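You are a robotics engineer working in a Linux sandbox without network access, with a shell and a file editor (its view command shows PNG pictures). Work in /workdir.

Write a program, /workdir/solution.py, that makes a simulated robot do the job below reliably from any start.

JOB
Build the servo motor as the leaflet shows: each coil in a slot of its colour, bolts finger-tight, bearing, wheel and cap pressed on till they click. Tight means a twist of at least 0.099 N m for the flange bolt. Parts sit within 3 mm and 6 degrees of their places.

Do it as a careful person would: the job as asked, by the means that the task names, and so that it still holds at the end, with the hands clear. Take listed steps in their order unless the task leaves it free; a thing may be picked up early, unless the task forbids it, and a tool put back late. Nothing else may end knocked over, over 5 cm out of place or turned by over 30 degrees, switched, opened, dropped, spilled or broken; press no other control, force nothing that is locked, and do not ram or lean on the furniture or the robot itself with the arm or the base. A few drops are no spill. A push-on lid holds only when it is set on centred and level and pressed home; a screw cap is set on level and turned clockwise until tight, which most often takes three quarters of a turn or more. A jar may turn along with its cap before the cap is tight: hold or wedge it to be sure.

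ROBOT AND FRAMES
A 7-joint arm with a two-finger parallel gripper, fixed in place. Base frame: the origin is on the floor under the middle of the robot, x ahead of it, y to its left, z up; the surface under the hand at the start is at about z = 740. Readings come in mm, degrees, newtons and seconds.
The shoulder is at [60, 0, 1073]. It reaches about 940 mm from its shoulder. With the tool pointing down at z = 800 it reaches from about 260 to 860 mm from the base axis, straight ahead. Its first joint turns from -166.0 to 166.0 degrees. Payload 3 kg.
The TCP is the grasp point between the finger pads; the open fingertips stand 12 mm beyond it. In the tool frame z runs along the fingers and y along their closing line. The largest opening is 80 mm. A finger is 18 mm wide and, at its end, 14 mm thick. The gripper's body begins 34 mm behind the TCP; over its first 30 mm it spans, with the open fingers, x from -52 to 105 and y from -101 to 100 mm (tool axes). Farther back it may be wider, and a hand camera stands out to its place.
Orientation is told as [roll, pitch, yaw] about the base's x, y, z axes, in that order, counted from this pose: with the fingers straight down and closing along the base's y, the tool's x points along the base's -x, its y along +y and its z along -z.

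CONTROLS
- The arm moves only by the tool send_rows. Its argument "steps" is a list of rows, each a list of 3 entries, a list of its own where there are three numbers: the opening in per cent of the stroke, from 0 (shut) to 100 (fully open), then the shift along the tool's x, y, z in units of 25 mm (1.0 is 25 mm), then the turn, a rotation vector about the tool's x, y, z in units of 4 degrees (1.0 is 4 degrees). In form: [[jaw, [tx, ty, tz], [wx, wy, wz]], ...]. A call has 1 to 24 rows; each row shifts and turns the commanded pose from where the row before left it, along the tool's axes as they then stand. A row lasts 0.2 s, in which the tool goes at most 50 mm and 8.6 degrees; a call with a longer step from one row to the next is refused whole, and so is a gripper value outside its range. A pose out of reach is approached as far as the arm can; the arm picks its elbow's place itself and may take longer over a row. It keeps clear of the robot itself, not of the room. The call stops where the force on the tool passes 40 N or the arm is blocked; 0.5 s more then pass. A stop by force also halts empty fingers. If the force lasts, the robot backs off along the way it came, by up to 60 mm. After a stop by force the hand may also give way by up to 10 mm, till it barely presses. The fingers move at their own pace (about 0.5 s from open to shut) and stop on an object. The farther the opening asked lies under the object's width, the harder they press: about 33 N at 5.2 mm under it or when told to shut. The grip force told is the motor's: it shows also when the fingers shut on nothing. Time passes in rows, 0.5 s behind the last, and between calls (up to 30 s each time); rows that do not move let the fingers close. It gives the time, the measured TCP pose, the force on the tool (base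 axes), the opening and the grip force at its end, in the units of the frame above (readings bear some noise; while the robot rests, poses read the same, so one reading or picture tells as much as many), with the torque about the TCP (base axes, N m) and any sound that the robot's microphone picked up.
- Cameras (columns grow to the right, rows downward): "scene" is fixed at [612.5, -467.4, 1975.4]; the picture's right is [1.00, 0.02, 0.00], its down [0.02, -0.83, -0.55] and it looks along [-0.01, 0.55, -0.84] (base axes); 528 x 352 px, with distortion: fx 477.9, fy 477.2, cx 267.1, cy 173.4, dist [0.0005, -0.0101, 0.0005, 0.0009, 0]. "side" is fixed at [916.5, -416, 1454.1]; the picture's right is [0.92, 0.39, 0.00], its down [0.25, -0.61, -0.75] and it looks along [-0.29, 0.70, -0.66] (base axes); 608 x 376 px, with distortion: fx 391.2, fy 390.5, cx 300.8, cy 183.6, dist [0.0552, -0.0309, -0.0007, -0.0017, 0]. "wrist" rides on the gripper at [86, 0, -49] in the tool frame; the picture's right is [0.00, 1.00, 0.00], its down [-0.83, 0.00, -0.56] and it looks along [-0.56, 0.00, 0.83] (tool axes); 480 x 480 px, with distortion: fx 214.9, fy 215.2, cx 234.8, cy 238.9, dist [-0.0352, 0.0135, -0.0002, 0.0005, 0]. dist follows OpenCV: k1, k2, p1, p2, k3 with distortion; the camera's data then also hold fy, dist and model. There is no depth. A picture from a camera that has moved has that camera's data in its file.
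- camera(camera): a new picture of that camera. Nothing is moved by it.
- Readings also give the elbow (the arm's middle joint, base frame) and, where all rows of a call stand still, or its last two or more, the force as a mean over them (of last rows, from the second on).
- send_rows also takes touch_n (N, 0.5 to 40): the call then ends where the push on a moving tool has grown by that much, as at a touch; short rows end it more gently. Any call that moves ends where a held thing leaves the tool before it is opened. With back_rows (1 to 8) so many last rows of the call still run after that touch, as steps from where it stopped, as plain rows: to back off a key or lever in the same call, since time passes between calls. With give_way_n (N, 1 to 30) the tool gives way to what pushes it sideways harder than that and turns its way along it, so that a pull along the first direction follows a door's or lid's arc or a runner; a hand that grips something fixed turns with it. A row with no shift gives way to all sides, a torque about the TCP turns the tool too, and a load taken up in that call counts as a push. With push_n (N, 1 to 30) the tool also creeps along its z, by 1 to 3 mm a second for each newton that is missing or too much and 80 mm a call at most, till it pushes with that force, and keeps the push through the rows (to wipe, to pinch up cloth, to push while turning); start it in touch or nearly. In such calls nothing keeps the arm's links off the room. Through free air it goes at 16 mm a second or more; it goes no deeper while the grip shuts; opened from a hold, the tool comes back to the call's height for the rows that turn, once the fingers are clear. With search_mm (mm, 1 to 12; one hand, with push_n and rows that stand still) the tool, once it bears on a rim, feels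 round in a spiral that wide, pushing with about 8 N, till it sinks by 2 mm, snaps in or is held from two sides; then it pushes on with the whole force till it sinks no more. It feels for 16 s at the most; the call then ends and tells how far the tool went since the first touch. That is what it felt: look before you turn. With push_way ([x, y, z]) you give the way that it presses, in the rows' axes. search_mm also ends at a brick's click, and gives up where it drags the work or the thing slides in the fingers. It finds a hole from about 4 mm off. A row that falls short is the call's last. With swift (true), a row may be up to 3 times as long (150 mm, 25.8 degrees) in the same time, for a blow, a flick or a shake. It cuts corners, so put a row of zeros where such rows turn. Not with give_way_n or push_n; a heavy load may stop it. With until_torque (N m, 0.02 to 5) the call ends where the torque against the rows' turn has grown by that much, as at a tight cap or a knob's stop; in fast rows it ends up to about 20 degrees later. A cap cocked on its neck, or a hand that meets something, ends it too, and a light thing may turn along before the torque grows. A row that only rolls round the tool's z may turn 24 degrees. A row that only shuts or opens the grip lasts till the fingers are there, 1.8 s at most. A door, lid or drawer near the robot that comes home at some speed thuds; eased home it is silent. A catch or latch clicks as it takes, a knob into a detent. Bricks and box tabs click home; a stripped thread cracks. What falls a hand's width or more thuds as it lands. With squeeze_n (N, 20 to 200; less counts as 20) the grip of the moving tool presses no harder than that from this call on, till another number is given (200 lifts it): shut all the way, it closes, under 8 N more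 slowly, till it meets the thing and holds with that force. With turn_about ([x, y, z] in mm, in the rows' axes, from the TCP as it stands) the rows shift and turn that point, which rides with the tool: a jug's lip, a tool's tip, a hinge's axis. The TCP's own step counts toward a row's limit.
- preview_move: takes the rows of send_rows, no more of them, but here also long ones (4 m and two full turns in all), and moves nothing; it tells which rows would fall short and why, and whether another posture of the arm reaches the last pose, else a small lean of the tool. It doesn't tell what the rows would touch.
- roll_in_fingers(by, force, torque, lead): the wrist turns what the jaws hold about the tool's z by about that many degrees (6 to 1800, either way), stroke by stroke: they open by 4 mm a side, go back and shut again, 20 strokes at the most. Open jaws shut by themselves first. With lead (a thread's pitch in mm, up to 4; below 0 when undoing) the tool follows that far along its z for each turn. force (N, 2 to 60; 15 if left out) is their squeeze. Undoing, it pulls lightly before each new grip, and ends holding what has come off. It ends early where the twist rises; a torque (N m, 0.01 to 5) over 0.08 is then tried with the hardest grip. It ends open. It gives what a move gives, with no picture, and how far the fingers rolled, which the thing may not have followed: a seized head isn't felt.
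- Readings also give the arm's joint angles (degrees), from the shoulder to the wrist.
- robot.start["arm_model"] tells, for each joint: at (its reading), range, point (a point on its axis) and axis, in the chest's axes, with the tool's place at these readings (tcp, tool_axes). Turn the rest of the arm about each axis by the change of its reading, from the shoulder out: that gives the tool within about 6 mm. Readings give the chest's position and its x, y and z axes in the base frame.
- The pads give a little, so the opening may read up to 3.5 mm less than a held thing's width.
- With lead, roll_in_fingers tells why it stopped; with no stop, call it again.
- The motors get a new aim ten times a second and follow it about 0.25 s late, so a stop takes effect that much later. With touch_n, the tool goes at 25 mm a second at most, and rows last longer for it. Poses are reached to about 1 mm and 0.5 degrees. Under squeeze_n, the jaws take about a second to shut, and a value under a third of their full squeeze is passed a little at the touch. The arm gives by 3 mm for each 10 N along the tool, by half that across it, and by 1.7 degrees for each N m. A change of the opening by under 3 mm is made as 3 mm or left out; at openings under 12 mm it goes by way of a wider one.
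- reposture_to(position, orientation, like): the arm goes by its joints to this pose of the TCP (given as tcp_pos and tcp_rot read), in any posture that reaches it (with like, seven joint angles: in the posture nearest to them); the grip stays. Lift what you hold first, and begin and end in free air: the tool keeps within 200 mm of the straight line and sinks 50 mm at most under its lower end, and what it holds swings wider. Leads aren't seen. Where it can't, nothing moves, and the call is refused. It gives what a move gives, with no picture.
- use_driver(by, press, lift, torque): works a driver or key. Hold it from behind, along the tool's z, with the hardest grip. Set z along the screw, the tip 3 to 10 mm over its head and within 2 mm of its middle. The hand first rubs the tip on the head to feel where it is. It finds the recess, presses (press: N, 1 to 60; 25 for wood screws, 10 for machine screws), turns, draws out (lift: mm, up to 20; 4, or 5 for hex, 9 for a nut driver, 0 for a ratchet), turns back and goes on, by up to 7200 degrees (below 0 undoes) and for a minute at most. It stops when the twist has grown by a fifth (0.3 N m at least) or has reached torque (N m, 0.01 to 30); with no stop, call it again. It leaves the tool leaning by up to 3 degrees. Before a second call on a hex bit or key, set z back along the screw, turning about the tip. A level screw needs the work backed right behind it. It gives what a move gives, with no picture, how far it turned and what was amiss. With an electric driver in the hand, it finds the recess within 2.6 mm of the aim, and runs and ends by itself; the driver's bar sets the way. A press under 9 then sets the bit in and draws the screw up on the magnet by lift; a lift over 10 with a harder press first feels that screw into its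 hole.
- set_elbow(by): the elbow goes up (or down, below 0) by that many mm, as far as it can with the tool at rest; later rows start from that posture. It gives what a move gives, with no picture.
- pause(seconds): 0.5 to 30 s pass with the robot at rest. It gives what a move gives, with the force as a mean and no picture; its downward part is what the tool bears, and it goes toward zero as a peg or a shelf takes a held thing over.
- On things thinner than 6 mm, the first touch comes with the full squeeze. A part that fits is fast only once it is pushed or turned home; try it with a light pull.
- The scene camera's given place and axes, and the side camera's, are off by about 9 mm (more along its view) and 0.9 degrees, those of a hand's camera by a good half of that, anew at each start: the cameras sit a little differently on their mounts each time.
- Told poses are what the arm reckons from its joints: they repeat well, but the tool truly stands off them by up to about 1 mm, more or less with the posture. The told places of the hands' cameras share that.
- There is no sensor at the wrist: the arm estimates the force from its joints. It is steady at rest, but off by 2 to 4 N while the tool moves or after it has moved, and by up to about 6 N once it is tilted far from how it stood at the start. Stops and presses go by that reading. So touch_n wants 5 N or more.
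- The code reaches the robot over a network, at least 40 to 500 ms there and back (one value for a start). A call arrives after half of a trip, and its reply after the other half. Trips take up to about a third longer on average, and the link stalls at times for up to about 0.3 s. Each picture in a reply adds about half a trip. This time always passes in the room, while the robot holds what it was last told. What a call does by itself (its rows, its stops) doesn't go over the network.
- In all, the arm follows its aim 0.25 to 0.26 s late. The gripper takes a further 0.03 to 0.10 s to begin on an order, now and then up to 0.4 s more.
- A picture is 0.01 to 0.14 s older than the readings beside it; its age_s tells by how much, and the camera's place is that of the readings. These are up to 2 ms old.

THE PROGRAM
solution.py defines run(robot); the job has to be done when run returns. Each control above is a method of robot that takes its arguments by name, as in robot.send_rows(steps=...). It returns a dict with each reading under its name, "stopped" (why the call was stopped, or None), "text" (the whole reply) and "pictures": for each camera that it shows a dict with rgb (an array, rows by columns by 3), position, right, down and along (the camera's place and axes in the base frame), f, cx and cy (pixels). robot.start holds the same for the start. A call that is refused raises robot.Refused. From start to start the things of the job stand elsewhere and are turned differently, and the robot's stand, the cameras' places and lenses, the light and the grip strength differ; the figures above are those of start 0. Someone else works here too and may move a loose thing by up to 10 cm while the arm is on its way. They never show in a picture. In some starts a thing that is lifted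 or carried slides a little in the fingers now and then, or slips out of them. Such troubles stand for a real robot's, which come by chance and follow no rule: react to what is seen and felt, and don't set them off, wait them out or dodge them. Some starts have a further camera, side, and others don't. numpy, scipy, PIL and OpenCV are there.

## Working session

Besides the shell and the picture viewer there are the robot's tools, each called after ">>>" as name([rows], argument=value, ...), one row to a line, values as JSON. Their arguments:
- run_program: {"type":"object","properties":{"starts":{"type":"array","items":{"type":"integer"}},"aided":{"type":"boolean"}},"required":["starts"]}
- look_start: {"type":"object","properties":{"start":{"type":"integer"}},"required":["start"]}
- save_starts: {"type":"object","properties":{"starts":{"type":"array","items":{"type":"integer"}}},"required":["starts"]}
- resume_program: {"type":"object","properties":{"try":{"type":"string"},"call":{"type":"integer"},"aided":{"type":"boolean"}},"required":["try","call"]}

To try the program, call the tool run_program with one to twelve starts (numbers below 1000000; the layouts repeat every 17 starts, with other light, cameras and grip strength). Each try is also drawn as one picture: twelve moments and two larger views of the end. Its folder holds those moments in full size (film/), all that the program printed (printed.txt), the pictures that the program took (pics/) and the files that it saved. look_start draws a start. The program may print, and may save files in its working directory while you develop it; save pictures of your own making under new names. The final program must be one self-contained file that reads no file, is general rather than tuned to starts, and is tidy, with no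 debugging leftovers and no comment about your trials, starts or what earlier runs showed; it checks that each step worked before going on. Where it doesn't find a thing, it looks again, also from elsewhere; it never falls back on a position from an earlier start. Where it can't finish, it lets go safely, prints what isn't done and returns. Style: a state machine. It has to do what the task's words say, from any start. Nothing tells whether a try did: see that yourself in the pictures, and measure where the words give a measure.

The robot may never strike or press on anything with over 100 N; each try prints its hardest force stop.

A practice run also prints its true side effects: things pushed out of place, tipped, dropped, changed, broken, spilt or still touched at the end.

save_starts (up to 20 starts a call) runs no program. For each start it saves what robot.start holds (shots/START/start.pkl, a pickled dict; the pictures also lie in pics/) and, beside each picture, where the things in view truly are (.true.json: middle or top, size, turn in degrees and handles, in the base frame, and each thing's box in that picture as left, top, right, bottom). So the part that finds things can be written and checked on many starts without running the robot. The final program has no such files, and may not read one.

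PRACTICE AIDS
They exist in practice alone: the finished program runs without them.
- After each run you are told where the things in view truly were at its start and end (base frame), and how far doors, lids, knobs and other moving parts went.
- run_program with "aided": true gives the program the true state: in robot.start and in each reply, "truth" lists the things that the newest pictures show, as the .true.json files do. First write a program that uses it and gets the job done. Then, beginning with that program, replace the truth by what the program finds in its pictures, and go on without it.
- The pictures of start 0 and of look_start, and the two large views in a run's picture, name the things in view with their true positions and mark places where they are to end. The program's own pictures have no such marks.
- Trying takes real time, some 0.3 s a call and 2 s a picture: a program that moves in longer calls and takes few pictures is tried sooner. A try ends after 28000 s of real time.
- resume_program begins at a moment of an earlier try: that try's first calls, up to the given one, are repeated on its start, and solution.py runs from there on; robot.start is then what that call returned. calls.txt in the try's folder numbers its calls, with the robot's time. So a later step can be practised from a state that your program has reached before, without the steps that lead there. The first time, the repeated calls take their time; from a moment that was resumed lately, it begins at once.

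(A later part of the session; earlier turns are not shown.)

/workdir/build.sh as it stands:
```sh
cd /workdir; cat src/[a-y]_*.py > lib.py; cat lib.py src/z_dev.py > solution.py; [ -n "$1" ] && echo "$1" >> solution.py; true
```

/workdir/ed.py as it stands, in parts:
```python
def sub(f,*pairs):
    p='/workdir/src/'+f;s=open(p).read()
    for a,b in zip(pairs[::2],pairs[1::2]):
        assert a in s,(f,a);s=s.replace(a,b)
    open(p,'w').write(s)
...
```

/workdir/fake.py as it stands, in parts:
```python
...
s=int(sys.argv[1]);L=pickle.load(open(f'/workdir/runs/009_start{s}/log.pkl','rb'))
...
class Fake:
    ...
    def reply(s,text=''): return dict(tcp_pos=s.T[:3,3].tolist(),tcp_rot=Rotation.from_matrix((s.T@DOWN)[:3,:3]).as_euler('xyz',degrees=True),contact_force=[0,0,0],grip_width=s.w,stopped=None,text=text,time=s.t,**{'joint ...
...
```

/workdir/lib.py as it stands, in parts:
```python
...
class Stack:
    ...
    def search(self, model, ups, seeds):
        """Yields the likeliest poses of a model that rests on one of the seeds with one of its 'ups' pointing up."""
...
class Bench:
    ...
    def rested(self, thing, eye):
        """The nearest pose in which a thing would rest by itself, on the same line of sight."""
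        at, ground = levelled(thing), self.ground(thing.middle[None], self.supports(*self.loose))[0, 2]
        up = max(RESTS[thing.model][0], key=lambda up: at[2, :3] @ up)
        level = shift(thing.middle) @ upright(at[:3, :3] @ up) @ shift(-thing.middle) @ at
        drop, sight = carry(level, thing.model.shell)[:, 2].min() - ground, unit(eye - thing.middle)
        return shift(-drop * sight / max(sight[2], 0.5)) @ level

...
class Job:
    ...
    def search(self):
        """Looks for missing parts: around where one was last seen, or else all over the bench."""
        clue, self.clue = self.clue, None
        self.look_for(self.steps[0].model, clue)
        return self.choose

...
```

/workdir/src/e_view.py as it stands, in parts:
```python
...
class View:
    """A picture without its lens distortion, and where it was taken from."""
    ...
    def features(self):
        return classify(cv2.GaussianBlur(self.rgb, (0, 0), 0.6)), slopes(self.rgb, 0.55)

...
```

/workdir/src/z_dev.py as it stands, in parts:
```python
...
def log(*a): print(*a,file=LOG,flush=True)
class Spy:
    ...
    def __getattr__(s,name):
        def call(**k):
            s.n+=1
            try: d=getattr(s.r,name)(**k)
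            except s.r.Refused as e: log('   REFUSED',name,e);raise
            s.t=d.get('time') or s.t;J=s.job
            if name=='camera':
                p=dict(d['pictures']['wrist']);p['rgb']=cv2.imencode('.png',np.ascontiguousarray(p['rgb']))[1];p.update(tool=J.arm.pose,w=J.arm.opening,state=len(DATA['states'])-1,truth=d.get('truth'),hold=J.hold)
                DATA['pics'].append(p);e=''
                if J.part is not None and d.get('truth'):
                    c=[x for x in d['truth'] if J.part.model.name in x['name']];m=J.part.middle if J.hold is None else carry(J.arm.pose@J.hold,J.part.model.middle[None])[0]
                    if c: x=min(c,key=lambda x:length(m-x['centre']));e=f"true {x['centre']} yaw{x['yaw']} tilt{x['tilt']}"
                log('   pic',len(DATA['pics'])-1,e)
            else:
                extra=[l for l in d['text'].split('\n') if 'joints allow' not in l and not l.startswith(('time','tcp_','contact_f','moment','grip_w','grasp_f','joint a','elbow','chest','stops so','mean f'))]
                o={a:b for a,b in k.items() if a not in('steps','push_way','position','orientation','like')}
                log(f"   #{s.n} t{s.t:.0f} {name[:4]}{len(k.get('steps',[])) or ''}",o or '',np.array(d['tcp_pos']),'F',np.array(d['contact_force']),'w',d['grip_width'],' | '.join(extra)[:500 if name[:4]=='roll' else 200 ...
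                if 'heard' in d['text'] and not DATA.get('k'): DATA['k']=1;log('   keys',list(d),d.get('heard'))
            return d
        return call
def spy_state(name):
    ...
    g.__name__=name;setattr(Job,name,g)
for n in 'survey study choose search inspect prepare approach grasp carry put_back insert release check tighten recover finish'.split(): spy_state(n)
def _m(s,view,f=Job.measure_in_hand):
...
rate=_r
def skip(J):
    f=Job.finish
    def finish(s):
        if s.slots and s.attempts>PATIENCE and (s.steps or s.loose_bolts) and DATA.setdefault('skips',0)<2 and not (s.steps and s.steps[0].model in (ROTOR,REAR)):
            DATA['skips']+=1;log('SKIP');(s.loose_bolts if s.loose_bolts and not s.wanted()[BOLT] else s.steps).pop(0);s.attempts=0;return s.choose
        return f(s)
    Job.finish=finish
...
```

```bash
cd /workdir && cat src/k_plan.py src/d_models.py; cat fake.py od.py pl.py
```

```text
# ----------------------------------------------------------------------------------------------------------- planning

STEEPEST = 64.0
STAND_OFF = 75.0
TRAVEL_GAP = 25.0
RAKE = 55.0
Stop = namedtuple('Stop', 'pose joints opening cost')
"""A pose of the tool, a posture that reaches it, the opening that fits in there, and how awkward it is."""
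Plan = namedtuple('Plan', 'grip pick goal place cost')


def squared(hold, grip):
    """A thing's pose in the tool once the pads have centred it and laid it flat against them."""
    grasp = hold @ grip.pose
    lean = np.cross(grasp[:3, 1], Y)
    about = grasp[:3, 3]
    return shift(about * [1, 0, 1]) @ turn(unit(lean), angle_between(grasp[:3, 1], Y)) @ shift(-about) @ hold


class Planner:
    """Finds grips, viewpoints and ways for the arm that keep clear of the things on the bench."""

    def __init__(self, kinematics):
        self.kinematics = kinematics

    def link_gaps(self, joints, things, floor=TABLE):
        tools, points, _ = self.kinematics.forward(joints)
        forearm = points[:, 3:4] + np.linspace(0, 1, 6)[:, None] * (points[:, 4:5] - points[:, 3:4])
        balls = np.concatenate([carry(tools, WRIST_BALLS[:, :3]), forearm], 1)
        distances = np.minimum(gaps(balls, things, 110.0), balls[..., 2] - floor)
        return (distances - np.r_[WRIST_BALLS[:, 3], [FOREARM_RADIUS] * 6]).min(1)

    @staticmethod
    def crowding(poses, openings, things, spare):
        """How tight it is around the hand; endless where it has not even so much room to spare."""
        fingers, out = carry(poses, finger_points(openings)), np.full(len(poses), np.inf)
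        finger_gap = gaps(fingers, things, 12.0 + spare).min(1) - spare
        free = (finger_gap > 0.6) & (fingers[..., 2].min(1) > TABLE + 0.9 + spare)
        palm = carry(poses[free], PALM_POINTS)
        palm_gap = np.minimum(gaps(palm, things, 25.0 + spare), palm[..., 2] - TABLE).min(1) - spare
        out[free] = np.where(palm_gap > 3, 6 * np.exp(-finger_gap[free] / 2.5) + 12 * np.exp(-palm_gap / 6), np.inf)
        return out

    def appraise(self, poses, openings, things, spare=0.0, corridor=True):
        """How awkward poses of the tool are, with their ways in and out, and postures for them."""
        kinematics, openings = self.kinematics, np.broadcast_to(openings, len(poses))
        slant, joints = angle_between(poses[:, :3, 2], -Z), np.zeros((len(poses), 7))
        cost = np.where(slant < STEEPEST - 10 * min(spare, 0), (slant / 30) ** 2, np.inf)
        ways = [poses] + [poses @ shift(0, 0, -back) for back in (25, 55) * corridor]
        for i, way in enumerate(ways + [shift(30 * Z) @ poses] * corridor):
            left = np.flatnonzero(np.isfinite(cost))
            for some in np.array_split(left, len(left) // 200 + 1):
                cost[some] += self.crowding(way[some], openings[some], things, spare) * (0.2 if i else 1)
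        left = np.flatnonzero(np.isfinite(cost))
        if len(left):
            joints[left], reached = kinematics.solve(poses[left])
            slack = kinematics.slack(joints[left])
            for way in [poses @ shift(0, 0, -STAND_OFF), shift(60 * Z) @ poses] * corridor:
                raised, also = kinematics.solve(way[left], joints[left], settle=False, rounds=8)
                reached, slack = reached & also, np.minimum(slack, kinematics.slack(raised))
            room = np.minimum(self.link_gaps(joints[left], things) - spare, 40)
            strain = 6 * np.exp(-slack / 8) + 8 * np.exp(-np.maximum(room, 0) / 10) + kinematics.stretch(joints[left])
            cost[left] += np.where(reached & (slack > 4) & (room > 5) & (strain < 99), strain, np.inf)
        return cost, joints

    def picks(self, thing, grips, things, skews):
        """For each grip, the best way to come at a thing with it."""
        turns = turns_of(thing.model)[:1 if thing.model.period == 0 and 8 < thing.tilt < 172 else None]
        tools = levelled(thing) @ turns[:, None] @ np.array([grip.pose for grip in grips])
        tools = nudge(tools @ turn(X, skews[:, 0])[:, None, None], 0, skews[:, None, None, 1:] * Z)
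        tools, skew = tools.reshape(-1, len(grips), 4, 4), np.repeat(abs(skews).sum(1), len(turns))[:, None]
        widths = [grip.width for grip in grips] / np.cos(np.radians(skew)) + 18 * np.tan(np.radians(skew))
        best = [Stop(None, None, 0, np.inf)] * len(grips)
        for extra, play in ((0, 16), (1.5, 10), (4, 6)):
            extras = np.where(widths + play < 83, extra + 0.4 * skew, np.inf)
            tried, joints = extras < [stop.cost for stop in best], np.zeros((*widths.shape, 7))
            cost = np.where(tried, extras, np.inf)
            more, joints[tried] = self.appraise(tools[tried], (widths + play)[tried], things)
            cost[tried] += more
            for j, i in enumerate(cost.argmin(0)):
                if cost[i, j] < best[j].cost:
                    best[j] = Stop(tools[i, j], joints[i, j], widths[i, j] + play, cost[i, j])
        return best

    def places(self, grip, goals, extras, things, near=None):
        """The best of the goals to bring a thing to that is held with a grip, and the way to stand there.

        Once the arm is under way, near a given posture, it makes do with a little less room.
        """
        opening = min(grip.width + 6, 80)
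        cost, joints = self.appraise(goals @ grip.pose, opening, things, 0.0 if near is None else -0.8)
        cost += extras + (0 if near is None else length(joints - near) / 40)
        i = cost.argmin()
        return goals[i], Stop(goals[i] @ grip.pose, joints[i], opening, cost[i])

    def plan(self, thing, goals, extras, things, final):
        """The best way to take a thing to one of the goals, or None."""
        grips = [grip for grip in grips_for(thing.model) if grip.final or not final]
        picks, best = self.picks(thing, grips, things, skews_for(thing.model, final)), Plan(None, None, None, None, np.inf)
        for grip, pick in sorted(zip(grips, picks), key=lambda pair: pair[0].cost + pair[1].cost):
            if grip.cost + pick.cost < best.cost:
                goal, place = self.places(grip, goals, extras, things)
                if grip.cost + pick.cost + place.cost < best.cost:
                    best = Plan(grip, pick, goal, place, grip.cost + pick.cost + place.cost)
        return best if best.grip else None

    def rake(self, thing, things):
        """A stop for the shut fingers behind a thing, and the way to draw it from there into the open; or None."""
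        shell, ways = carry(thing.pose, thing.model.shell[::5]), heading(np.arange(0, 360, 20))
        snags = gaps(shell + (ways[:, None] * spread(0, RAKE, 10)[:, None])[:, :, None], things, 5.0).min((1, 2))
        room = gaps(thing.middle + RAKE * ways[:, None] + [0 * Z, 45 * Z], things, 100.0).min(1)
        room[snags < min(gaps(shell, things, 5.0).min(), 0) - 1] = -np.inf
        ends = carry(thing.pose, np.outer((0.15, 0.5, 0.9), thing.model.height * Z)) * [1, 1, 0] + shell[:, 2].min() * Z
        way, end, back, level, yaw, tilt = grid(np.argsort(-room)[:5], range(3), (18, 24, 31, 40), (2.5, 11),
                                                range(0, 360, 45), (0, 25, 45)).T
        way, end = way.astype(int), end.astype(int)
        tips = ends[end] - back[:, None] * ways[way] + (level + 9 * np.sin(np.radians(tilt)))[:, None] * Z
        tools = shift(tips) @ turn(Z, bearing_of(ways[way]) + yaw) @ turn(Y, tilt) @ shift(FINGERTIP * Z) @ DOWN
        bite = -np.min([thing.distance(carry(shift(along * ways[way]) @ tools, FINGER_POINTS[::2]), 1.0).min(1)
                        for along in (5, 9, 13, 17)], 0)
        cost = np.where(bite > 1.5, -0.25 * room[way] - 3 * np.minimum(bite, 4), np.inf)
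        for along in (RAKE, RAKE / 2, 0):
            left = np.flatnonzero(np.isfinite(cost))
            more, joints = self.appraise(shift(along * ways[way[left]]) @ tools[left], 0, things + [thing] * (not along),
                                         corridor=not along)
            cost[left] += more / 2
        if not np.isfinite(cost.min()):
            return None
        i = cost[left].argmin()
        return Stop(tools[left[i]], joints[i], 0, cost.min()), RAKE * ways[way[left[i]]]

    def viewpoint(self, points, things, screens, near, distance, eyes):
        """A stop from which the camera sees the points, near a posture but not near the given eyes; or None."""
        middle, choices = points.mean(0), grid(np.arange(0, 360, 30), (-30, -12, 8), (distance, distance + 60))
        cameras = (shift(middle) @ turn(Z, choices[:, 0]) @ turn(Y, choices[:, 1]) @ DOWN
                   @ pose(CAMERA_MOUNT[:3, :3], -choices[:, 2:] * CAMERA_MOUNT[:3, 2]))
        poses = cameras @ inverse(CAMERA_MOUNT)
        cost, joints = self.appraise(poses, 80, things, spare=22.0, corridor=False)
        cost += length(joints - near) / 40 + (choices[:, 2] - distance) / 20
        for i in np.flatnonzero(np.isfinite(cost)):
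            eye = cameras[i, :3, 3]
            hidden = np.any([thing.cast(eye, unit(points - eye)) < length(points - eye) - 1 for thing in screens], 0)
            cost[i] += 20 * hidden.mean() + sum(12 * ramp(angle_between(eye - middle, other - middle), 42, 15)
                                                for other in eyes)
        i = cost.argmin()
        return Stop(poses[i], joints[i], 80, cost[i]) if np.isfinite(cost[i]) else None

    def course(self, corners, start, end):
        """Postures and poses, a row apart, on the way by the joints through the corners from one pose to another."""
        steps = np.linspace(0, len(corners) - 1, 120)
        joints = np.transpose([np.interp(steps, np.arange(len(corners)), joint) for joint in np.transpose(corners)])
        poses, share = self.kinematics.forward(joints)[0], steps[:, None] / steps[-1]
        first, last = np.concatenate(difference(poses[0], start)), np.concatenate(difference(poses[-1], end))
        poses = nudge(poses, *np.split(first + share * (last - first), 2, 1))
        move, spin = difference(poses[:-1], poses[1:])
        effort = np.r_[0, np.cumsum(np.maximum(length(move) / 44, length(spin) / 7.0) + 1e-6)]
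        marks = np.interp(np.linspace(0, effort[-1], int(effort[-1]) + 2), effort, np.arange(len(effort)))
        before = np.minimum(marks.astype(int), len(move) - 1)
        rest = (marks - before)[:, None]
        return joints[before], nudge(poses[before], rest * move[before], rest * spin[before])

    def raised(self, joints, height):
        tool = self.kinematics.forward(joints[None])[0]
        out = (tool[0, :3, 3] - self.kinematics.shoulder) * [1, 1, 0]
        goal = shift(height * (Z - 0.5 * unit(out) * ramp(length(out), 550, 750))) @ tool
        return self.kinematics.solve(goal, joints, settle=False, rounds=10)[0][0]

    def route(self, joints, start, stop, opening, load, things):
        """The lowest way to a stop that keeps the hand and its load clear of everything."""
        points = np.concatenate([finger_points(opening)[::3], PALM_POINTS[::2], load])
        best, heights = (-np.inf, None), grid(*[(0, 50, 110, 180, 260)] * 2)
        for up, down in heights[np.argsort(heights.sum(1), kind='stable')]:
            corners = [self.raised(end, height) for end, height in ((joints, up), (stop.joints, down)) if height]
            postures, poses = self.course([joints, *corners, stop.joints], start, stop.pose)
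            swept = carry(np.concatenate([poses, nudge(poses[:-1], *np.divide(difference(poses[:-1], poses[1:]), 2))]),
                          points)
            room = np.minimum(gaps(swept, things, 30.0), swept[..., 2] - TABLE - 45).min(1)
            room[:len(poses)] = np.minimum(room[:len(poses)], self.link_gaps(postures, things))
            wanted = np.min([room[end] - 1 + 0.2 * length(swept - swept[end]).min(1) for end in (0, len(poses) - 1)], 0)
            margin = (room - np.minimum(wanted, TRAVEL_GAP)).min()
            best = max(best, (margin, (postures, poses)), key=lambda option: option[0])
            if margin >= 0:
                break
        return best[1]


# --------------------------------------------------------------------------------------------------------- the things

LUG_RADIUS = 65.7
LUG_PLACES = LUG_RADIUS * heading(np.arange(45, 360, 90))


def coil_model(colour):
    pieces = [wedge(-7.5, 4, 8, 12.3, 3, 53, COPPER), wedge(4, 10.5, 13.2, 15.5, 45, 61, colour)]
    pieces += [wedge(-10.5, -7.5, 8.3, 9.1, *span) for span in ((0, 10, colour), (10, 45, MIRROR), (45, 56, colour))]
    pieces += [wedge(4, 10.5, 13.2, 15.5, *span) for span in ((0, 10, colour), (10, 45, MIRROR))]
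    return Model(COLOUR_NAMES[colour] + ' coil', pieces, 360, 2.0)


COILS = {colour: coil_model(colour) for colour in COLOUR_NAMES}
RING = Model('busbar ring', [Round(40.5, 0, 13.5, LOOSE, 27)], 0, 3.0)
ROTOR = Model('rotor', [Round(6, 0, 46, GREY), Round(15.8, 33.5, 43, GREY), Round(25, 46, 81, GREY),
                        Round(8, 81, 108, GREY), Round(6, 108, 127, GREY), Round(4, 127, 141, GREY)], 0, 2.5, shiny=True)
BEARING = Model('bearing', [Round(15.8, 0, 9.5, GREY, 13), Round(13, 0, 9.4, DARK, 9, rims=''),
                            Round(9, 0, 9.5, GREY, 6.2)], 0, 1.8, shiny=True)
REAR = Model('rear housing', [Round(56.3, 0, 37, GREY, rims='t'), Round(62, 0, 30, GREY, 50, rims=''),
                              Round(22, 37, 52, GREY, 6.5)]
             + [Round(9, 0, 37, GREY, 4.5, at) for at in LUG_PLACES], 90, 3.0)
BOLT = Model('bolt', [Round(3.7, 0, 22, LOOSE), Round(3.7, 22, 47, LOOSE), Round(7.8, 47, 49, LOOSE),
                      Round(6.8, 49, 57, LOOSE)], 0, 1.5)
WHEEL = Model('wheel', [Round(13.9, 0, 8.8, LOOSE, 3.9)], 0, 1.8)
CAP = Model('cap', [Round(25.9, 0, 32.5, RED), Round(24.3, 32.5, 34.5, RED, rims='t')], 0, 3.0)

HOUSING = Model('housing', [block(-90, 90, -90, 90, 0, 9, GREY), block(-70, 70, -70, 70, 39, 49, GREY),
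                            Round(53.5, 49, 95, GREY, 51, rims='t'), Round(58, 49, 91, GREY, 53, rims=''),
                            Round(62.3, 49, 83, GREY, 57, rims=''), Round(25.5, 49, 60, GREY, 16.5, rims='t'),
                            Round(16.5, 39, 49.5, GREY, 7, rims='t')]
                + [Round(9, 49, 91, GREY, 3.6, at, 't') for at in LUG_PLACES]
                + [Round(7, 9, 54, GREY, at=at, rims='') for at in grid([-60, 60], [-60, 60])]
                + [Round(7, 9, 15, GREY, at=at, rims='t') for at in grid([-80, 80], [-80, 80])], 90, 4.0)
TRAY = Model('tray', [block(-107, 107, -99.5, 99.5, 0, 3.5, GREY, 'b')]
             + [block(*wall, 0, 11.5, GREY, 't') for wall in ((-107, 107, -99.5, -97), (-107, 107, 97, 99.5),
                                                            (-107, -104.5, -99, 99), (104.5, 107, -99, 99))], 180, 5.0)
RACK = Model('rack', [block(-92, 92, -16, 16, 0, 3, CREAM)], 180, 4.0)
POST = Model('rack post', [Round(11, 0, 29.5, CREAM, 4.2, rims='t')], 0, 2.5)
STAND = Model('rotor stand', [block(-34, 34, -34, 34, 0, 3, CREAM), Round(22, 3, 39, CREAM, 6.75, rims='t')], 90, 3.0)
LEAFLET = Model('leaflet', [Prism([(0, 0), (1, 0), (156, 270), (155, 270)], 0, 420, CREAM),
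                            Prism([(4, 0), (200, 0), (158, 268)], 0, 420, MIRROR, rims='')], 360, 7.0)
"kinematic stand-in for the robot, to shake out plain errors; pictures are not real"
import sys,os;sys.path.insert(0,'/workdir');os.makedirs('/tmp/fk',exist_ok=True);os.chdir('/tmp/fk')
exec(open('/workdir/solution.py').read())
s=int(sys.argv[1]);L=pickle.load(open(f'/workdir/runs/009_start{s}/log.pkl','rb'))
MODELS={m.name:m for m in [HOUSING,LEAFLET,TRAY,RACK,POST,STAND,REAR,CAP,RING,ROTOR,BEARING,WHEEL,BOLT,*COILS.values()]}
class Fake:
    Refused=KeyError
    def __init__(s):
        s.start=L['start'];s.K=Kinematics(s.start);s.q=np.array(s.start['joint angles']);s.T=pose(DOWN[:3,:3],s.start['tcp_pos']);s.t=0;s.w=80;s.worst=0
    def reply(s,text=''): return dict(tcp_pos=s.T[:3,3].tolist(),tcp_rot=Rotation.from_matrix((s.T@DOWN)[:3,:3]).as_euler('xyz',degrees=True),contact_force=[0,0,0],grip_width=s.w,stopped=None,text=text,time=s.t,**{'joint angles':s.q})
    def send_rows(s,steps,**k):
        assert len(steps)<=24
        for j,m,w in steps:
            assert length(np.array(m))<=2 and length(np.array(w))*4<=8.6 and 0<=j<=100,(j,m,w)
            s.T=s.T@pose(rotation(np.array(w)*4),np.array(m)*25);q,ok=s.K.solve(s.T[None],s.q,False);s.q=q[0];s.t+=.2
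            if not ok[0]: log('   SHORT',s.q)
            s.w=j*.8 if j else (JOB.plan.grip.width-.7 if JOB.part else 13)
        s.t+=.7;return s.reply('heard: snap' if 'push_n' in k else '')
    def reposture_to(s,position,orientation,like):
        q=s.K.solve(s.T[None],like,False)[0][0];P=s.K.forward(s.q+np.linspace(0,1,9)[:,None]*(q-s.q))[0];log('   REPO',abs(q-s.q).max().round(),'dev',length(P[:,:3,3]-P[0,:3,3]).max().round());s.q=q;s.t+=2;return s.reply()
    def roll_in_fingers(s,**k): return s.reply('twist')
    def camera(s,camera): return dict(pictures=dict(wrist=L['views'][3]))
def survey(J):
    B=J.bench;V=[View(p,p['tool'],p['w']) for p in L['views']]
    for v in V: v.mount(CAMERA_MOUNT)
    J.sweep();B.trace_outline(V)
    for n,p,c in pickle.load(open(f'/tmp/w{s}.pkl','rb')): t=Thing(MODELS[n],p,score=c);(B.fixed if t.model in (HOUSING,LEAFLET,TRAY,RACK,POST,STAND) else B.loose).append(t)
    H=B.the(HOUSING);H.pose=shift(*H.pose[:2,3],TABLE)@turn(Z,bearing_of(H.pose[:3,0]));J.slots=read_slots(H,V[-5:],[]);J.look_at(carry(H.pose, 56 * heading(spread(0, 360, 20)) + 96 * Z), [H], 200, 5);return J.choose
Job.survey=survey;_fit=fit;fit=lambda *a,**k:np.ones(6);grope=lambda *a,**k:None;rate=lambda *a:.5
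def DEV(J):
    global JOB;JOB=J
run(Fake())
"offline helpers for the real modules"
import sys,time,pickle,json,os; sys.path.insert(0,'/workdir')
from lib import *
from dev import sheet
np.set_printoptions(suppress=True,linewidth=200,precision=2)
def survey(s,run='009'):
    L=pickle.load(open(f'/workdir/runs/{run}_start{s}/log.pkl','rb'))
    V=[View(p,p['tool'],p['w']) for p in L['views']]
    for v,p in zip(V,L['views']): v.tag=p['tag'];v.mount(CAMERA_MOUNT)
    f=f'/workdir/runs/{run}_start{s}/cal.pkl'
    if not os.path.exists(f): pickle.dump(calibrate(V),open(f,'wb'))
    M,P=pickle.load(open(f,'rb'))
    for v in V: v.mount(M)
    T={}
    for p in L['views']:
        for t in p['truth'] or []: T[(t['name'],tuple(np.round(np.array(t['centre'])/3)))]=t
    return V,M,P,list(T.values()),L['start']
def ortho(V,c,z,half,st,yaw=0,g=10):
    a,b=np.meshgrid(np.arange(-half,half,st),np.arange(half,-half,-st))
    P=np.array([c[0],c[1],TABLE+z])+a[...,None]*heading(yaw)+b[...,None]*heading(yaw+90);S=0;W=1e-9
    for v in V:
        u,d=v.project(P);w=sample(v.clear,u)*(d>20)*(np.maximum(v.eye[2]-P[...,2],0)/length(v.eye-P)**2)**4;w=w*1e10
        S=S+w[...,None]*cv2.remap(v.rgb,u.astype(np.float32),None,cv2.INTER_CUBIC);W=W+w
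    from meas import grid as gr
    return gr((S/W[...,None]).astype(np.uint8)[:,:,::-1].copy(),half,st,g)
def draw(v,things,c=None,rad=50,size=400,others=()):
    if c is None: s=size/480;M=np.array([[s,0,0],[0,s,0.]])
    else:
        u,d=v.project(np.array(c,float));s=size/2/(215*rad/length(c-v.eye));M=np.array([[s,0,size/2-s*u[0]],[0,s,size/2-s*u[1]]])
    im=cv2.warpAffine(np.ascontiguousarray((v.rgb*(.6+.4*v.clear[...,None])).astype(np.uint8)[:,:,::-1]),M,(size,size),flags=cv2.INTER_CUBIC)
    for t in things:
        p,_,o=t.model.contours(carry(inverse(t.pose),v.eye[None])[0]);ok=v.sees(carry(t.pose,p+.3*o),[t,*others])
        for u in v.project(carry(t.pose,p[ok]))[0]@M[:,:2].T+M[:,2]:
            if abs(u).max()<2000: cv2.circle(im,(int(u[0]*16),int(u[1]*16)),12 if c is not None else 2,(255,0,255),-1,cv2.LINE_AA,4)
    return np.ascontiguousarray(im[::-1,::-1])
NAMES={'red coil':'red coil','yellow coil':'yellow coil','blue coil':'blue coil','rotor':'servo rotor','busbar ring':'busbar ring','rear housing':'rear housing','bearing':'sealed bearing','bolt':'flange bolt'}
def terr(t,T):
    c=[x for x in T if x['name']==NAMES.get(t.model.name)]
    if not c: return None,None
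    x=min(c,key=lambda x:length(t.middle-x['centre']));return t.middle-x['centre'],x
import lib
MODELS={m.name:m for m in [HOUSING,LEAFLET,TRAY,RACK,POST,STAND,REAR,CAP,RING,ROTOR,BEARING,WHEEL,BOLT,*COILS.values()]}
def world(s): return [Thing(MODELS[n],p,score=c) for n,p,c in pickle.load(open(f'/tmp/w{s}.pkl','rb'))]
def oldviews(run='003_start0',f='ba.pkl'):
    V=[]
    for p in pickle.load(open(f'/workdir/runs/{run}/{f}','rb')):
        v=View(p,p['R'] is not None and pose(p['R'],p['tcp']),p.get('w',80));cam=v.camera;v.mount(inverse(v.tool)@cam);v.tag=p['tag'];V.append(v)
    return V
def lying(m,c,az,tilt=95):
    R=turn(Z,az+180)@turn(Y,180-tilt);return shift(np.array(c,float))@R@shift(-m.middle)
class Run:
    def __init__(s,name):
        s.D=pickle.load(open(f'/workdir/runs/{name}/log.pkl','rb'));s.S=s.D['states'];s.P=s.D['pics'];s.start=s.D['start']
    def view(s,i,mount=None):
        p=dict(s.P[i]);p['rgb']=cv2.imdecode(p['rgb'],1);v=View(p,p['tool'],p['w']);v.mount(s.S[-1]['mount'] if mount is None else mount);v.i=i;return v
    def views(s,*states,mount=None): return [s.view(i,mount) for i,p in enumerate(s.P) if p['state'] in states]
    def bench(s,k):
        B=Bench(np.array([60,0,TABLE]))
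        for n in ('fixed','loose','fitted'): setattr(B,n,[Thing(MODELS[m],p,score=c) for m,p,c in s.S[k][n]])
        return B
    def part(s,k,B=None):
        m,p=s.S[k]['part']
        if B is None: return Thing(MODELS[m],p)
        t=min((t for t in B.things() if t.model.name==m),key=lambda t:length(t.pose[:3,3]-p[:3,3]));return t
from od import *
class R:
    def __init__(s,st): s.start=st
for s in map(int,sys.argv[1:]):
    V,M,P,T,st=survey(s);J=Job(R(st));B=J.bench;B.trace_outline(V)
    for t in world(s): (B.fixed if t.model in (HOUSING,LEAFLET,TRAY,RACK,POST,STAND) else B.loose).append(t)
    H=B.the(HOUSING);H.pose=shift(*H.pose[:2,3],TABLE)@turn(Z,bearing_of(H.pose[:3,0]))
    for t in B.loose:
        if B.rested(t) is not None: t.pose=B.rested(t)
    J.slots=read_slots(H,[v for v in V if v.tag=='motor'],B.things(H));print(s,'yaw',bearing_of(H.pose[:3,0]).round(1),J.slots[0][0],''.join('ryb'[c] for a,c in J.slots))
    while J.steps:
        J.attempts=0;J.loose_bolts=[]
        if J.choose()!=J.inspect: print('  none',J.steps.pop(0).model.name);continue
        for k in range(4):
            t=time.time();r=J.prepare();p=J.plan;pt=J.part
            if r!=J.approach: print('  FAIL',pt.model.name,pt.middle,round(pt.tilt),round(pt.score,2),f'{time.time()-t:.1f}s');break
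            sl=lambda T:int(angle_between(T[:3,2],-Z))
            if p.cost>8 or not J.target.home or time.time()-t>4: print(f'  {pt.model.name[:6]} r{length((pt.middle-B.base)[:2]):.0f} t{pt.tilt:.0f} home={J.target.home} w{p.grip.width} grip{p.grip.cost:.1f} pick{p.pick.cost:.1f}/{sl(p.pick.pose)} place{p.place.cost:.1f}/{sl(p.place.pose)} {time.time()-t:.1f}s')
            pt.pose=p.goal
            if J.target.home: break
        seat=min(J.seats(),key=lambda q:length(q[:3,3]-pt.pose[:3,3]))
        pt.pose=seat;B.loose.remove(pt);B.fitted.append(pt);J.steps.pop(0)
        if pt.model is BOLT and not J.wanted()[BOLT]:
            for b in B.fitted[-4:]: b.pose=shift(*b.pose[:2,3],TABLE+BOLT_HOME)
```

```bash
cd /workdir && cat ed.py && python3 - <<'E'
from ed import *
sub('src/z_dev.py',"'survey study choose search inspect prepare approach grasp carry put_back insert release check tighten recover finish'","'survey study choose search lose inspect prepare rake approach grasp carry put_back insert release check push_home accept tighten recover finish'",
"""                if 'heard' in d['text'] and not DATA.get('k'): DATA['k']=1;log('   keys',list(d),d.get('heard'))""",
"""                if 'heard' in d['text'] and not DATA.get('k'): DATA['k']=1;log('   keys',list(d),d.get('heard'))
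                if name[:4]=='roll' and not DATA.get('r'): DATA['r']=1;log('   keys',{a:b for a,b in d.items() if a not in('text','truth')})
                if name[:4]=='roll' and 'fingers rolled' not in d: import re;log('   NOKEY');d['fingers rolled']=float(re.search('fingers rolled: ([-0-9.]+)',d['text'])[1])""",
"def skip(J):","""import fcntl,ctypes,gc
def heavy(name):
    f=getattr(Bench,name)
    def g(s,*a,**k):
        while True:
            for i in range(3):
                h=open(f'/tmp/slot{i}','a')
                try: fcntl.flock(h,fcntl.LOCK_EX|fcntl.LOCK_NB)
                except OSError: h.close();continue
                try: return f(s,*a,**k)
                finally: View.features.cache_clear();gc.collect();ctypes.CDLL('libc.so.6').malloc_trim(0);h.close()
            View.features.cache_clear();ctypes.CDLL('libc.so.6').malloc_trim(0);import select;select.select([],[],[],2)
    setattr(Bench,name,g)
heavy('take_stock');heavy('find_fixtures')
def skip(J):""")
sub('fake.py',"stopped=None,text=text,","stopped=text if 'twist' in text else None,heard='snap' if 'snap' in text else None,text=text,",
"def roll_in_fingers(s,**k): return s.reply('twist')","def roll_in_fingers(s,**k): return {**s.reply('twist'),'fingers rolled':1500}")
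sub('pl.py',"if B.rested(t) is not None: t.pose=B.rested(t)","if t.tilt<8 or abs(t.tilt-90)<8: t.pose=B.rested(t,t.middle+Z)")
E
cat src/e_view.py | sed -n 1,100p; sh build.sh; ls -ld /tmp/slot* /tmp/w*.pkl /tmp/m*.pkl 2>&1 | head -5; grep -h "keys" runs/012_start1[3-6]/log.txt | head -3; id
```

```text
def sub(f,*pairs):
    p='/workdir/src/'+f;s=open(p).read()
    for a,b in zip(pairs[::2],pairs[1::2]):
        assert a in s,(f,a);s=s.replace(a,b)
    open(p,'w').write(s)
def between(f,a,b,new):
    p='/workdir/src/'+f;s=open(p).read();i=s.index(a);j=s.index(b,i+1) if b else len(s)
    open(p,'w').write(s[:i]+new+s[j:])


# ----------------------------------------------------------------------------------------------------------- pictures

MAT_TINT = np.array([0.82, 1.0, 0.87])


def ramp(value, low, high):
    return np.clip((value - low) / (high - low), 0, 1)


def balanced(rgb):
    """A picture without its colour cast, judged by the green mat of the bench."""
    pixels = rgb[::4, ::4].reshape(-1, 3).astype(np.float32)
    green = pixels[(pixels[:, 1] > 50) & (pixels[:, 1] > 1.03 * pixels[:, ::2].max(1))]
    if len(green) < 0.04 * len(pixels):
        return rgb
    gains = MAT_TINT / np.median(green / green[:, 1:2], 0)
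    return np.minimum(rgb * (gains / gains.min()), 255).astype(np.uint8)


def classify(rgb):
    """How well each pixel goes with each of the colours, from 0 to 1."""
    hue, strength, light = cv2.split(cv2.cvtColor(rgb.astype(np.float32), cv2.COLOR_RGB2HSV))

    def near(middle, half, soft):
        return ramp(abs(wrap(hue - middle)), half + soft, half)

    chroma = strength * light
    vivid = ramp(strength, 0.25, 0.4) * ramp(chroma, 10, 25)
    mat = near(140, 40, 15) * ramp(strength, 0.07, 0.16) * ramp(chroma, 4, 10)
    grey = (1 - mat) * (1 - vivid)
    layers = [near(358, 10, 8) * vivid, near(52, 12, 8) * vivid, near(218, 17, 12) * vivid,
              near(22, 13, 10) * vivid + 0.6 * grey * ramp(light, 50, 25), grey * ramp(light, 70, 130), grey,
              grey * ramp(light, 170, 90), 1 - mat, 1 - 0.3 * mat - 0.5 * vivid * (1 - mat), mat]
    return (255 * np.minimum(np.stack(layers, -1), 1)).astype(np.uint8)


def slopes(rgb, blur):
    """Per pixel: the products xx, xy and yy of the colour slopes, summed over the channels."""
    image = cv2.GaussianBlur(np.sqrt(rgb.astype(np.float32) + 4), (0, 0), blur)
    gx, gy = cv2.Scharr(image, -1, 1, 0) / 32, cv2.Scharr(image, -1, 0, 1) / 32
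    return np.stack([np.einsum('ijk,ijk->ij', a, b) for a, b in ((gx, gx), (gx, gy), (gy, gy))], -1)


def sample(image, pixels):
    flat = pixels.reshape(-1, 2).astype(np.float32)
    table = np.resize(flat, (-(-len(flat) // 256), 256, 2))
    values = cv2.remap(image, table, None, cv2.INTER_LINEAR).reshape((-1,) + image.shape[2:])
    return values[:len(flat)].reshape(pixels.shape[:-1] + image.shape[2:])


class View:
    """A picture without its lens distortion, and where it was taken from."""

    def __init__(self, picture, tool=None, opening=0.0):
        self.lens = np.array([[picture['f'], 0, picture['cx']], [0, picture.get('fy', picture['f']), picture['cy']],
                              [0, 0, 1.0]])
        self.size = picture['rgb'].shape[1::-1]
        maps = cv2.initUndistortRectifyMap(self.lens, np.array(picture.get('dist', [0.0] * 5)), None, self.lens,
                                           self.size, cv2.CV_32FC1)
        self.rgb = cv2.remap(balanced(np.ascontiguousarray(picture['rgb'])), *maps, cv2.INTER_CUBIC)
        self.frame = cv2.remap(np.ones(self.rgb.shape[:2], np.uint8), *maps, cv2.INTER_NEAREST)
        self.camera = pose(np.c_[picture['right'], picture['down'], picture['along']], picture['position'])
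        self.tool, self.opening, self.clear = tool, opening, self.frame

    def mount(self, on_tool):
        """Sets where the camera rides on the tool, and blanks out the hand."""
        self.camera, clear = self.tool @ on_tool, self.frame.copy()
        for corners in hand_outlines(self.opening):
            cv2.fillConvexPoly(clear, cv2.convexHull(self.project(carry(self.tool, corners))[0].astype(np.int32)), 0)
        self.clear = cv2.erode(clear, np.ones((5, 5), np.uint8), borderValue=0)

    @property
    def eye(self):
        return self.camera[:3, 3]

    def features(self):
        return classify(cv2.GaussianBlur(self.rgb, (0, 0), 0.6)), slopes(self.rgb, 0.55)

    def project(self, points):
        local = (points - self.eye) @ (self.camera[:3, :3] @ self.lens.T)
        return local[..., :2] / np.maximum(local[..., 2:], 1), local[..., 2]

    def rays(self, pixels):
        return unit(np.c_[pixels, np.ones(len(pixels))] @ inverse(self.lens).T @ self.camera[:3, :3].T)

    def covers(self, points):
        pixels, depth = self.project(points)
        column, row = np.clip(pixels.round(), 0, np.subtract(self.size, 1)).astype(int).T
        return (depth > 20) & (self.clear[row, column] > 0)

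    def sees(self, points, things):
        """Which of the points are in the picture with none of the things in front of them."""
        seen = self.covers(points)
        for thing in things:
            offsets = points[seen] - self.eye
            seen[seen] = thing.cast(self.eye, unit(offsets)) > length(offsets)
        return seen
ls: cannot access '/tmp/slot*': No such file or directory
-rw-r--r-- 1 agent agent  278 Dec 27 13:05 /tmp/m0.pkl
-rw-r--r-- 1 agent agent  278 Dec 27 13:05 /tmp/m011_start2.pkl
-rw-r--r-- 1 agent agent  278 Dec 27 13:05 /tmp/m011_start7.pkl
-rw-r--r-- 1 agent agent  278 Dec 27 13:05 /tmp/m1.pkl
   keys ['stopped', 'text', 'time', 'tcp_pos', 'tcp_rot', 'contact_force', 'mean force', 'moment', 'grip_width', 'grasp_force', 'joint angles', 'elbow', "joints allow a turn about the tool's z of", 'chest position', 'chest axes', 'heard', 'truth', 'pictures'] snap
   keys ['stopped', 'text', 'time', 'tcp_pos', 'tcp_rot', 'contact_force', 'mean force', 'moment', 'grip_width', 'grasp_force', 'joint angles', 'elbow', "joints allow a turn about the tool's z of", 'chest position', 'chest axes', 'heard', 'truth', 'pictures'] snap
   keys ['stopped', 'text', 'time', 'tcp_pos', 'tcp_rot', 'contact_force', 'mean force', 'moment', 'grip_width', 'grasp_force', 'joint angles', 'elbow', "joints allow a turn about the tool's z of", 'chest position', 'chest axes', 'heard', 'truth', 'pictures'] snap
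uid=1000(agent) gid=1000(agent) groups=1000(agent)Traceback (most recent call last):
  File "<stdin>", line 2, in <module>
  File "/workdir/ed.py", line 2, in sub
    p='/workdir/src/'+f;s=open(p).read()
                          ~~~~^^^
FileNotFoundError: [Errno 2] No such file or directory: '/workdir/src/src/z_dev.py'
```

```bash
cd /workdir && (timeout 500 python3 fake.py 7; grep -v "^   #\|^   pic" /tmp/fk/log.txt | tail -30 | cut -c1-200)
```

```text
Not done: 1 x bearing, 1 x rear housing, 4 x bolt, 1 x wheel, 1 x cap
APPROACH [228] bearing [445.4 467.9 901.8] yaw150.1 tilt0.0 s0.50 real30 cpu32
   confirm bearing [0. 0. 0.] tilt0 0.5
GRASP [229] bearing [445.4 467.9 901.8] yaw150.1 tilt0.0 s0.50 real30 cpu32
   inhand [0. 0. 0.] [0. 0. 0.] s0.50 [445.4 467.9 961.8] tilt0.0
CARRY [230] bearing [445.4 467.9 961.8] yaw0.1 tilt0.0 s0.50 real30 cpu32
   inhand [0. 0. 0.] [0. 0. 0.] s0.50 [458.7 460.2 926.8] tilt0.0
   goal [458.7 460.2 866. ] sight [0. 0. 0.]
INSERT [231] bearing [458.7 460.2 926.8] yaw0.1 tilt0.0 s0.50 real30 cpu32
RELEASE [232] bearing [458.7 460.2 868.3] yaw0.1 tilt0.0 s0.50 real30 cpu32
CHECK [233] bearing [458.7 460.2 868.3] yaw0.1 tilt0.0 s0.50 real30 cpu32
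   checked None tilt0.0 yaw0.1 s0.50
CHOOSE [234] bearing [458.7 460.2 870.8] yaw0.1 tilt0.0 s0.50 real30 cpu32
INSPECT [235] bearing [458.7 460.2 870.8] yaw0.1 tilt0.0 s0.50 real30 cpu32
   confirm bearing [  7.8 -13.2  31. ] tilt0 0.5
PREPARE [236] bearing [466.5 447.  901.8] yaw0.1 tilt0.0 s0.50 real31 cpu32
   plan home=True w32 grip0.0 pick0.5/0 open48 place1.3/0 [458.7 460.2 866. ]
APPROACH [237] bearing [466.5 447.  901.8] yaw0.1 tilt0.0 s0.50 real31 cpu33
   confirm bearing [0. 0. 0.] tilt0 0.5
GRASP [238] bearing [466.5 447.  901.8] yaw0.1 tilt0.0 s0.50 real31 cpu33
   inhand [0. 0. 0.] [0. 0. 0.] s0.50 [466.5 447.  961.8] tilt0.0
CARRY [239] bearing [466.5 447.  961.8] yaw150.1 tilt0.0 s0.50 real31 cpu33
   inhand [0. 0. 0.] [0. 0. 0.] s0.50 [458.7 460.1 926.8] tilt0.0
   goal [458.7 460.2 866. ] sight [0. 0. 0.]
INSERT [240] bearing [458.7 460.1 926.8] yaw150.1 tilt0.0 s0.50 real32 cpu33
RELEASE [241] bearing [458.7 460.1 868.3] yaw150.1 tilt0.0 s0.50 real32 cpu33
CHECK [242] bearing [458.7 460.1 868.3] yaw150.1 tilt0.0 s0.50 real32 cpu33
   checked None tilt0.0 yaw150.1 s0.50
CHOOSE [243] bearing [458.7 460.1 870.8] yaw150.1 tilt0.0 s0.50 real32 cpu34
FINISH [244] real32 cpu34
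END t 949.4000000000572 mem 460 cpu 33.647782488
```

```bash
cd /workdir && python3 - <<'E'
from ed import *
sub('z_dev.py',"'survey study choose search inspect prepare approach grasp carry put_back insert release check tighten recover finish'","'survey study choose search lose inspect prepare rake approach grasp carry put_back insert release check push_home accept tighten recover finish'",
"""                if 'heard' in d['text'] and not DATA.get('k'): DATA['k']=1;log('   keys',list(d),d.get('heard'))""",
"""                if name[:4]=='roll' and not DATA.get('r'): DATA['r']=1;log('   keys',{a:b for a,b in d.items() if a not in('text','truth')})
                if name[:4]=='roll' and 'fingers rolled' not in d: import re;log('   NOKEY');d['fingers rolled']=float(re.search('fingers rolled: ([-0-9.]+)',d['text'])[1])""",
"def skip(J):","""import fcntl,ctypes,gc
def heavy(name):
    f=getattr(Bench,name)
    def g(s,*a,**k):
        while True:
            for i in range(3):
                h=open(f'/tmp/slot{i}','a')
                try: fcntl.flock(h,fcntl.LOCK_EX|fcntl.LOCK_NB)
                except OSError: h.close();continue
                try: return f(s,*a,**k)
                finally: View.features.cache_clear();gc.collect();ctypes.CDLL('libc.so.6').malloc_trim(0);h.close()
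            View.features.cache_clear();ctypes.CDLL('libc.so.6').malloc_trim(0);import select;select.select([],[],[],2)
    setattr(Bench,name,g)
heavy('take_stock');heavy('find_fixtures')
def skip(J):""")
sub('../fake.py',"stopped=None,text=text,","stopped=text if 'twist' in text else None,heard='snap' if 'snap' in text else None,text=text,",
"def roll_in_fingers(s,**k): return s.reply('twist')","def roll_in_fingers(s,**k): return {**s.reply('twist'),'fingers rolled':1500}")
sub('../pl.py',"if B.rested(t) is not None: t.pose=B.rested(t)","if t.tilt<8 or abs(t.tilt-90)<8: t.pose=B.rested(t,t.middle+Z)")
E
sh build.sh; (timeout 500 python3 fake.py 7; grep -v "^   #\|^   pic" /tmp/fk/log.txt | tail -30 | cut -c1-200)
```

```text
The motor is built.
GRASP [190] wheel [657.3 323.6 744.4] yaw44.0 tilt0.0 s0.50 real41 cpu50
   inhand [0. 0. 0.] [0. 0. 0.] s0.50 [657.3 323.7 804.4] tilt0.0
CARRY [191] wheel [657.3 323.7 804.4] yaw-46.0 tilt0.0 s0.50 real41 cpu50
   inhand [0. 0. 0.] [0. 0. 0.] s0.50 [458.7 460.2 927.4] tilt0.0
   goal [458.7 460.2 888. ] sight [0. 0. 0.]
INSERT [192] wheel [458.7 460.2 927.4] yaw-14.9 tilt0.0 s0.50 real42 cpu50
RELEASE [193] wheel [458.7 460.2 889.9] yaw-14.9 tilt0.0 s0.50 real42 cpu50
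CHECK [194] wheel [458.7 460.2 889.9] yaw-14.9 tilt0.0 s0.50 real42 cpu50
   checked None tilt0.0 yaw-14.9 s0.50
ACCEPT [195] wheel [458.7 460.2 892.4] yaw-14.9 tilt0.0 s0.50 real42 cpu50
CHOOSE [196] wheel [458.7 460.2 892.4] yaw-14.9 tilt0.0 s0.50 real42 cpu50
INSPECT [197] cap [525.4 624.9 756.7] yaw42.8 tilt3.2 s0.54 real42 cpu50
   confirm cap [-0.2  0.1  0.5] tilt0 0.5
PREPARE [198] cap [525.2 625.  757.2] yaw42.9 tilt0.0 s0.50 real42 cpu50
   plan home=True w52 grip0.0 pick4.5/0 open68 place0.8/0 [458.7 460.2 868.5]
APPROACH [199] cap [525.2 625.  757.2] yaw42.9 tilt0.0 s0.50 real42 cpu52
   confirm cap [0. 0. 0.] tilt0 0.5
GRASP [200] cap [525.2 625.  757.2] yaw42.9 tilt0.0 s0.50 real42 cpu52
   inhand [0. 0. 0.] [0. 0. 0.] s0.50 [525.2 625.  817.2] tilt0.0
CARRY [201] cap [525.2 625.  817.2] yaw27.9 tilt0.0 s0.50 real42 cpu52
   inhand [0. 0. 0.] [0. 0. 0.] s0.50 [458.7 460.1 939.3] tilt0.0
   goal [458.7 460.2 868.5] sight [0. 0. 0.]
INSERT [202] cap [458.7 460.1 939.3] yaw15.1 tilt0.0 s0.50 real43 cpu52
RELEASE [203] cap [458.7 460.1 883.3] yaw15.1 tilt0.0 s0.50 real43 cpu52
CHECK [204] cap [458.7 460.1 883.3] yaw15.1 tilt0.0 s0.50 real43 cpu52
   checked None tilt0.0 yaw15.1 s0.50
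ACCEPT [205] cap [458.7 460.1 885.8] yaw15.1 tilt0.0 s0.50 real43 cpu52
CHOOSE [206] cap [458.7 460.1 885.8] yaw15.1 tilt0.0 s0.50 real43 cpu52
FINISH [207] real43 cpu52
END t 694.500000000013 mem 466 cpu 51.782885953
```

```bash
cd /workdir && cat par.sh && (timeout 560 sh par.sh pl.py "0 4 6" "2 8 1" 2>&1 | cut -c1-160 | tail -70)
```

```text
# par.sh script "args1" "args2"
export OMP_NUM_THREADS=1 OPENBLAS_NUM_THREADS=1 OPENCV_FOR_THREADS_NUM=1
python3 $1 $2 > /tmp/o1 2>&1 & python3 $1 $3 > /tmp/o2 2>&1; wait; cat /tmp/o1 /tmp/o2
0 yaw 45.0 10 brybrybry
  red co r631 t0 home=False w30 grip16.4 pick2.5/9 place0.6/9 3.2s
  yellow r653 t16 home=False w21 grip4.0 pick12.5/30 place1.5/29 5.9s
  busbar r772 t0 home=False w13.5 grip0.0 pick2.3/0 place0.5/0 2.2s
  rotor r865 t0 home=True w12 grip4.0 pick2.5/30 place2.5/29 0.6s
  rear h r890 t0 home=False w44 grip11.1 pick7.2/50 place3.3/50 1.3s
  bolt r430 t85 home=True w8 grip1.8 pick10.3/22 place6.3/62 3.6s
  bolt r481 t85 home=True w8 grip0.0 pick2.5/38 place5.3/46 9.0s
  bolt r503 t85 home=False w57 grip9.4 pick11.6/9 place1.2/9 2.4s
  bolt r640 t85 home=True w8 grip0.4 pick2.6/30 place6.7/55 5.7s
  bolt r576 t85 home=False w8 grip7.0 pick1.7/4 place0.8/4 1.6s
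  bolt r600 t85 home=True w8 grip1.8 pick1.4/22 place6.3/63 2.3s
4 yaw -179.9 30 ybrybrybr
  busbar r828 t0 home=True w13.5 grip1.8 pick2.2/19 place4.5/19 1.0s
  rotor r878 t90 home=False w50 grip12.0 pick7.4/40 place2.6/40 0.6s
  rotor r571 t90 home=False w50 grip8.0 pick2.8/29 place4.6/59 0.3s
  bolt r458 t85 home=False w15 grip14.0 pick6.6/4 place0.7/4 1.1s
  bolt r571 t85 home=True w8 grip0.4 pick3.6/30 place5.4/55 8.2s
  bolt r514 t85 home=True w8 grip0.0 pick2.4/38 place5.1/46 8.2s
  bolt r763 t85 home=False w8 grip7.0 pick14.3/4 place0.6/4 3.1s
  bolt r637 t85 home=True w8 grip1.8 pick1.3/22 place6.3/63 4.9s
  bolt r732 t85 home=False w8 grip7.0 pick25.0/10 place0.7/10 3.5s
  bolt r637 t85 home=True w8 grip1.8 pick1.3/22 place6.3/63 2.8s
6 yaw 134.9 0 ybrybrybr
  yellow r437 t55 home=False w30 grip20.0 pick6.0/5 place3.6/50 2.1s
  yellow r746 t90 home=False w21 grip12.0 pick5.3/23 place2.1/27 3.2s
  yellow r601 t90 home=False w21 grip10.0 pick8.6/32 place4.6/59 1.6s
  blue c r657 t0 home=True w21 grip0.4 pick4.9/11 place3.7/9 0.5s
  bolt r384 t85 home=True w8 grip1.8 pick8.2/22 place6.3/63 1.1s
  bolt r514 t85 home=True w8 grip1.8 pick1.7/22 place6.3/63 6.7s
  bolt r654 t85 home=False w57 grip9.4 pick2.6/10 place0.6/9 1.7s
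  bolt r591 t85 home=True w8 grip0.4 pick3.6/30 place5.5/55 4.7s
  bolt r675 t85 home=False w57 grip10.8 pick4.5/19 place1.0/19 1.8s
  bolt r591 t85 home=True w8 grip1.8 pick1.8/22 place6.3/63 2.1s
2 yaw 135.0 0 ybrybrybr
  red co r667 t0 home=True w21 grip0.0 pick6.5/12 place2.3/0 0.4s
  yellow r695 t90 home=False w21 grip12.0 pick2.8/19 place1.1/19 3.8s
  yellow r636 t90 home=False w21 grip10.0 pick5.5/32 place4.6/59 1.1s
  blue c r412 t0 home=True w21 grip0.0 pick5.7/6 place2.4/0 0.4s
  blue c r693 t0 home=True w21 grip0.0 pick6.5/6 place2.4/0 0.3s
  bolt r398 t85 home=True w8 grip0.0 pick2.7/38 place4.9/46 8.6s
  bolt r406 t85 home=True w8 grip0.4 pick2.0/30 place5.4/55 4.2s
  bolt r400 t85 home=False w57 grip9.0 pick2.1/0 place0.5/0 1.4s
  bolt r633 t85 home=True w8 grip1.8 pick1.3/22 place6.3/63 3.7s
  bolt r561 t85 home=False w57 grip10.8 pick10.7/19 place2.3/19 1.3s
  bolt r572 t85 home=True w8 grip1.8 pick5.2/22 place6.3/63 2.6s
8 yaw 134.9 0 ybrybrybr
  blue c r627 t0 home=False w30 grip16.0 pick8.9/11 place0.5/0 5.5s
  bolt r298 t85 home=True w8 grip0.0 pick5.5/38 place4.9/46 4.8s
  bolt r402 t85 home=True w8 grip0.4 pick3.5/30 place5.4/55 6.3s
  bolt r403 t85 home=True w8 grip3.8 pick16.5/22 place6.2/63 0.4s
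  bolt r616 t71 home=False w8 grip0.4 pick0.8/16 place2.2/30 1.0s
  bolt r648 t85 home=True w8 grip1.8 pick1.2/22 place6.3/63 3.1s
1 yaw 135.3 0 ybrybrybr
  red co r833 t0 home=True w21 grip1.8 pick3.5/20 place2.7/19 0.3s
  rear h r870 t0 home=True w44 grip4.0 pick4.3/30 place2.2/29 1.0s
  bolt r498 t85 home=True w8 grip1.8 pick6.0/22 place6.3/62 10.0s
  bolt r691 t85 home=False w57 grip10.8 pick6.6/19 place1.1/19 1.1s
  bolt r633 t85 home=True w8 grip0.4 pick2.4/30 place5.5/55 7.1s
  bolt r770 t85 home=False w8 grip11.0 pick7.6/4 place0.6/4 3.1s
  bolt r553 t85 home=True w8 grip1.8 pick1.7/22 place6.3/63 5.7s
  FAIL bolt [696.95 451.38 746.28] 85 0.45 3.7s
```

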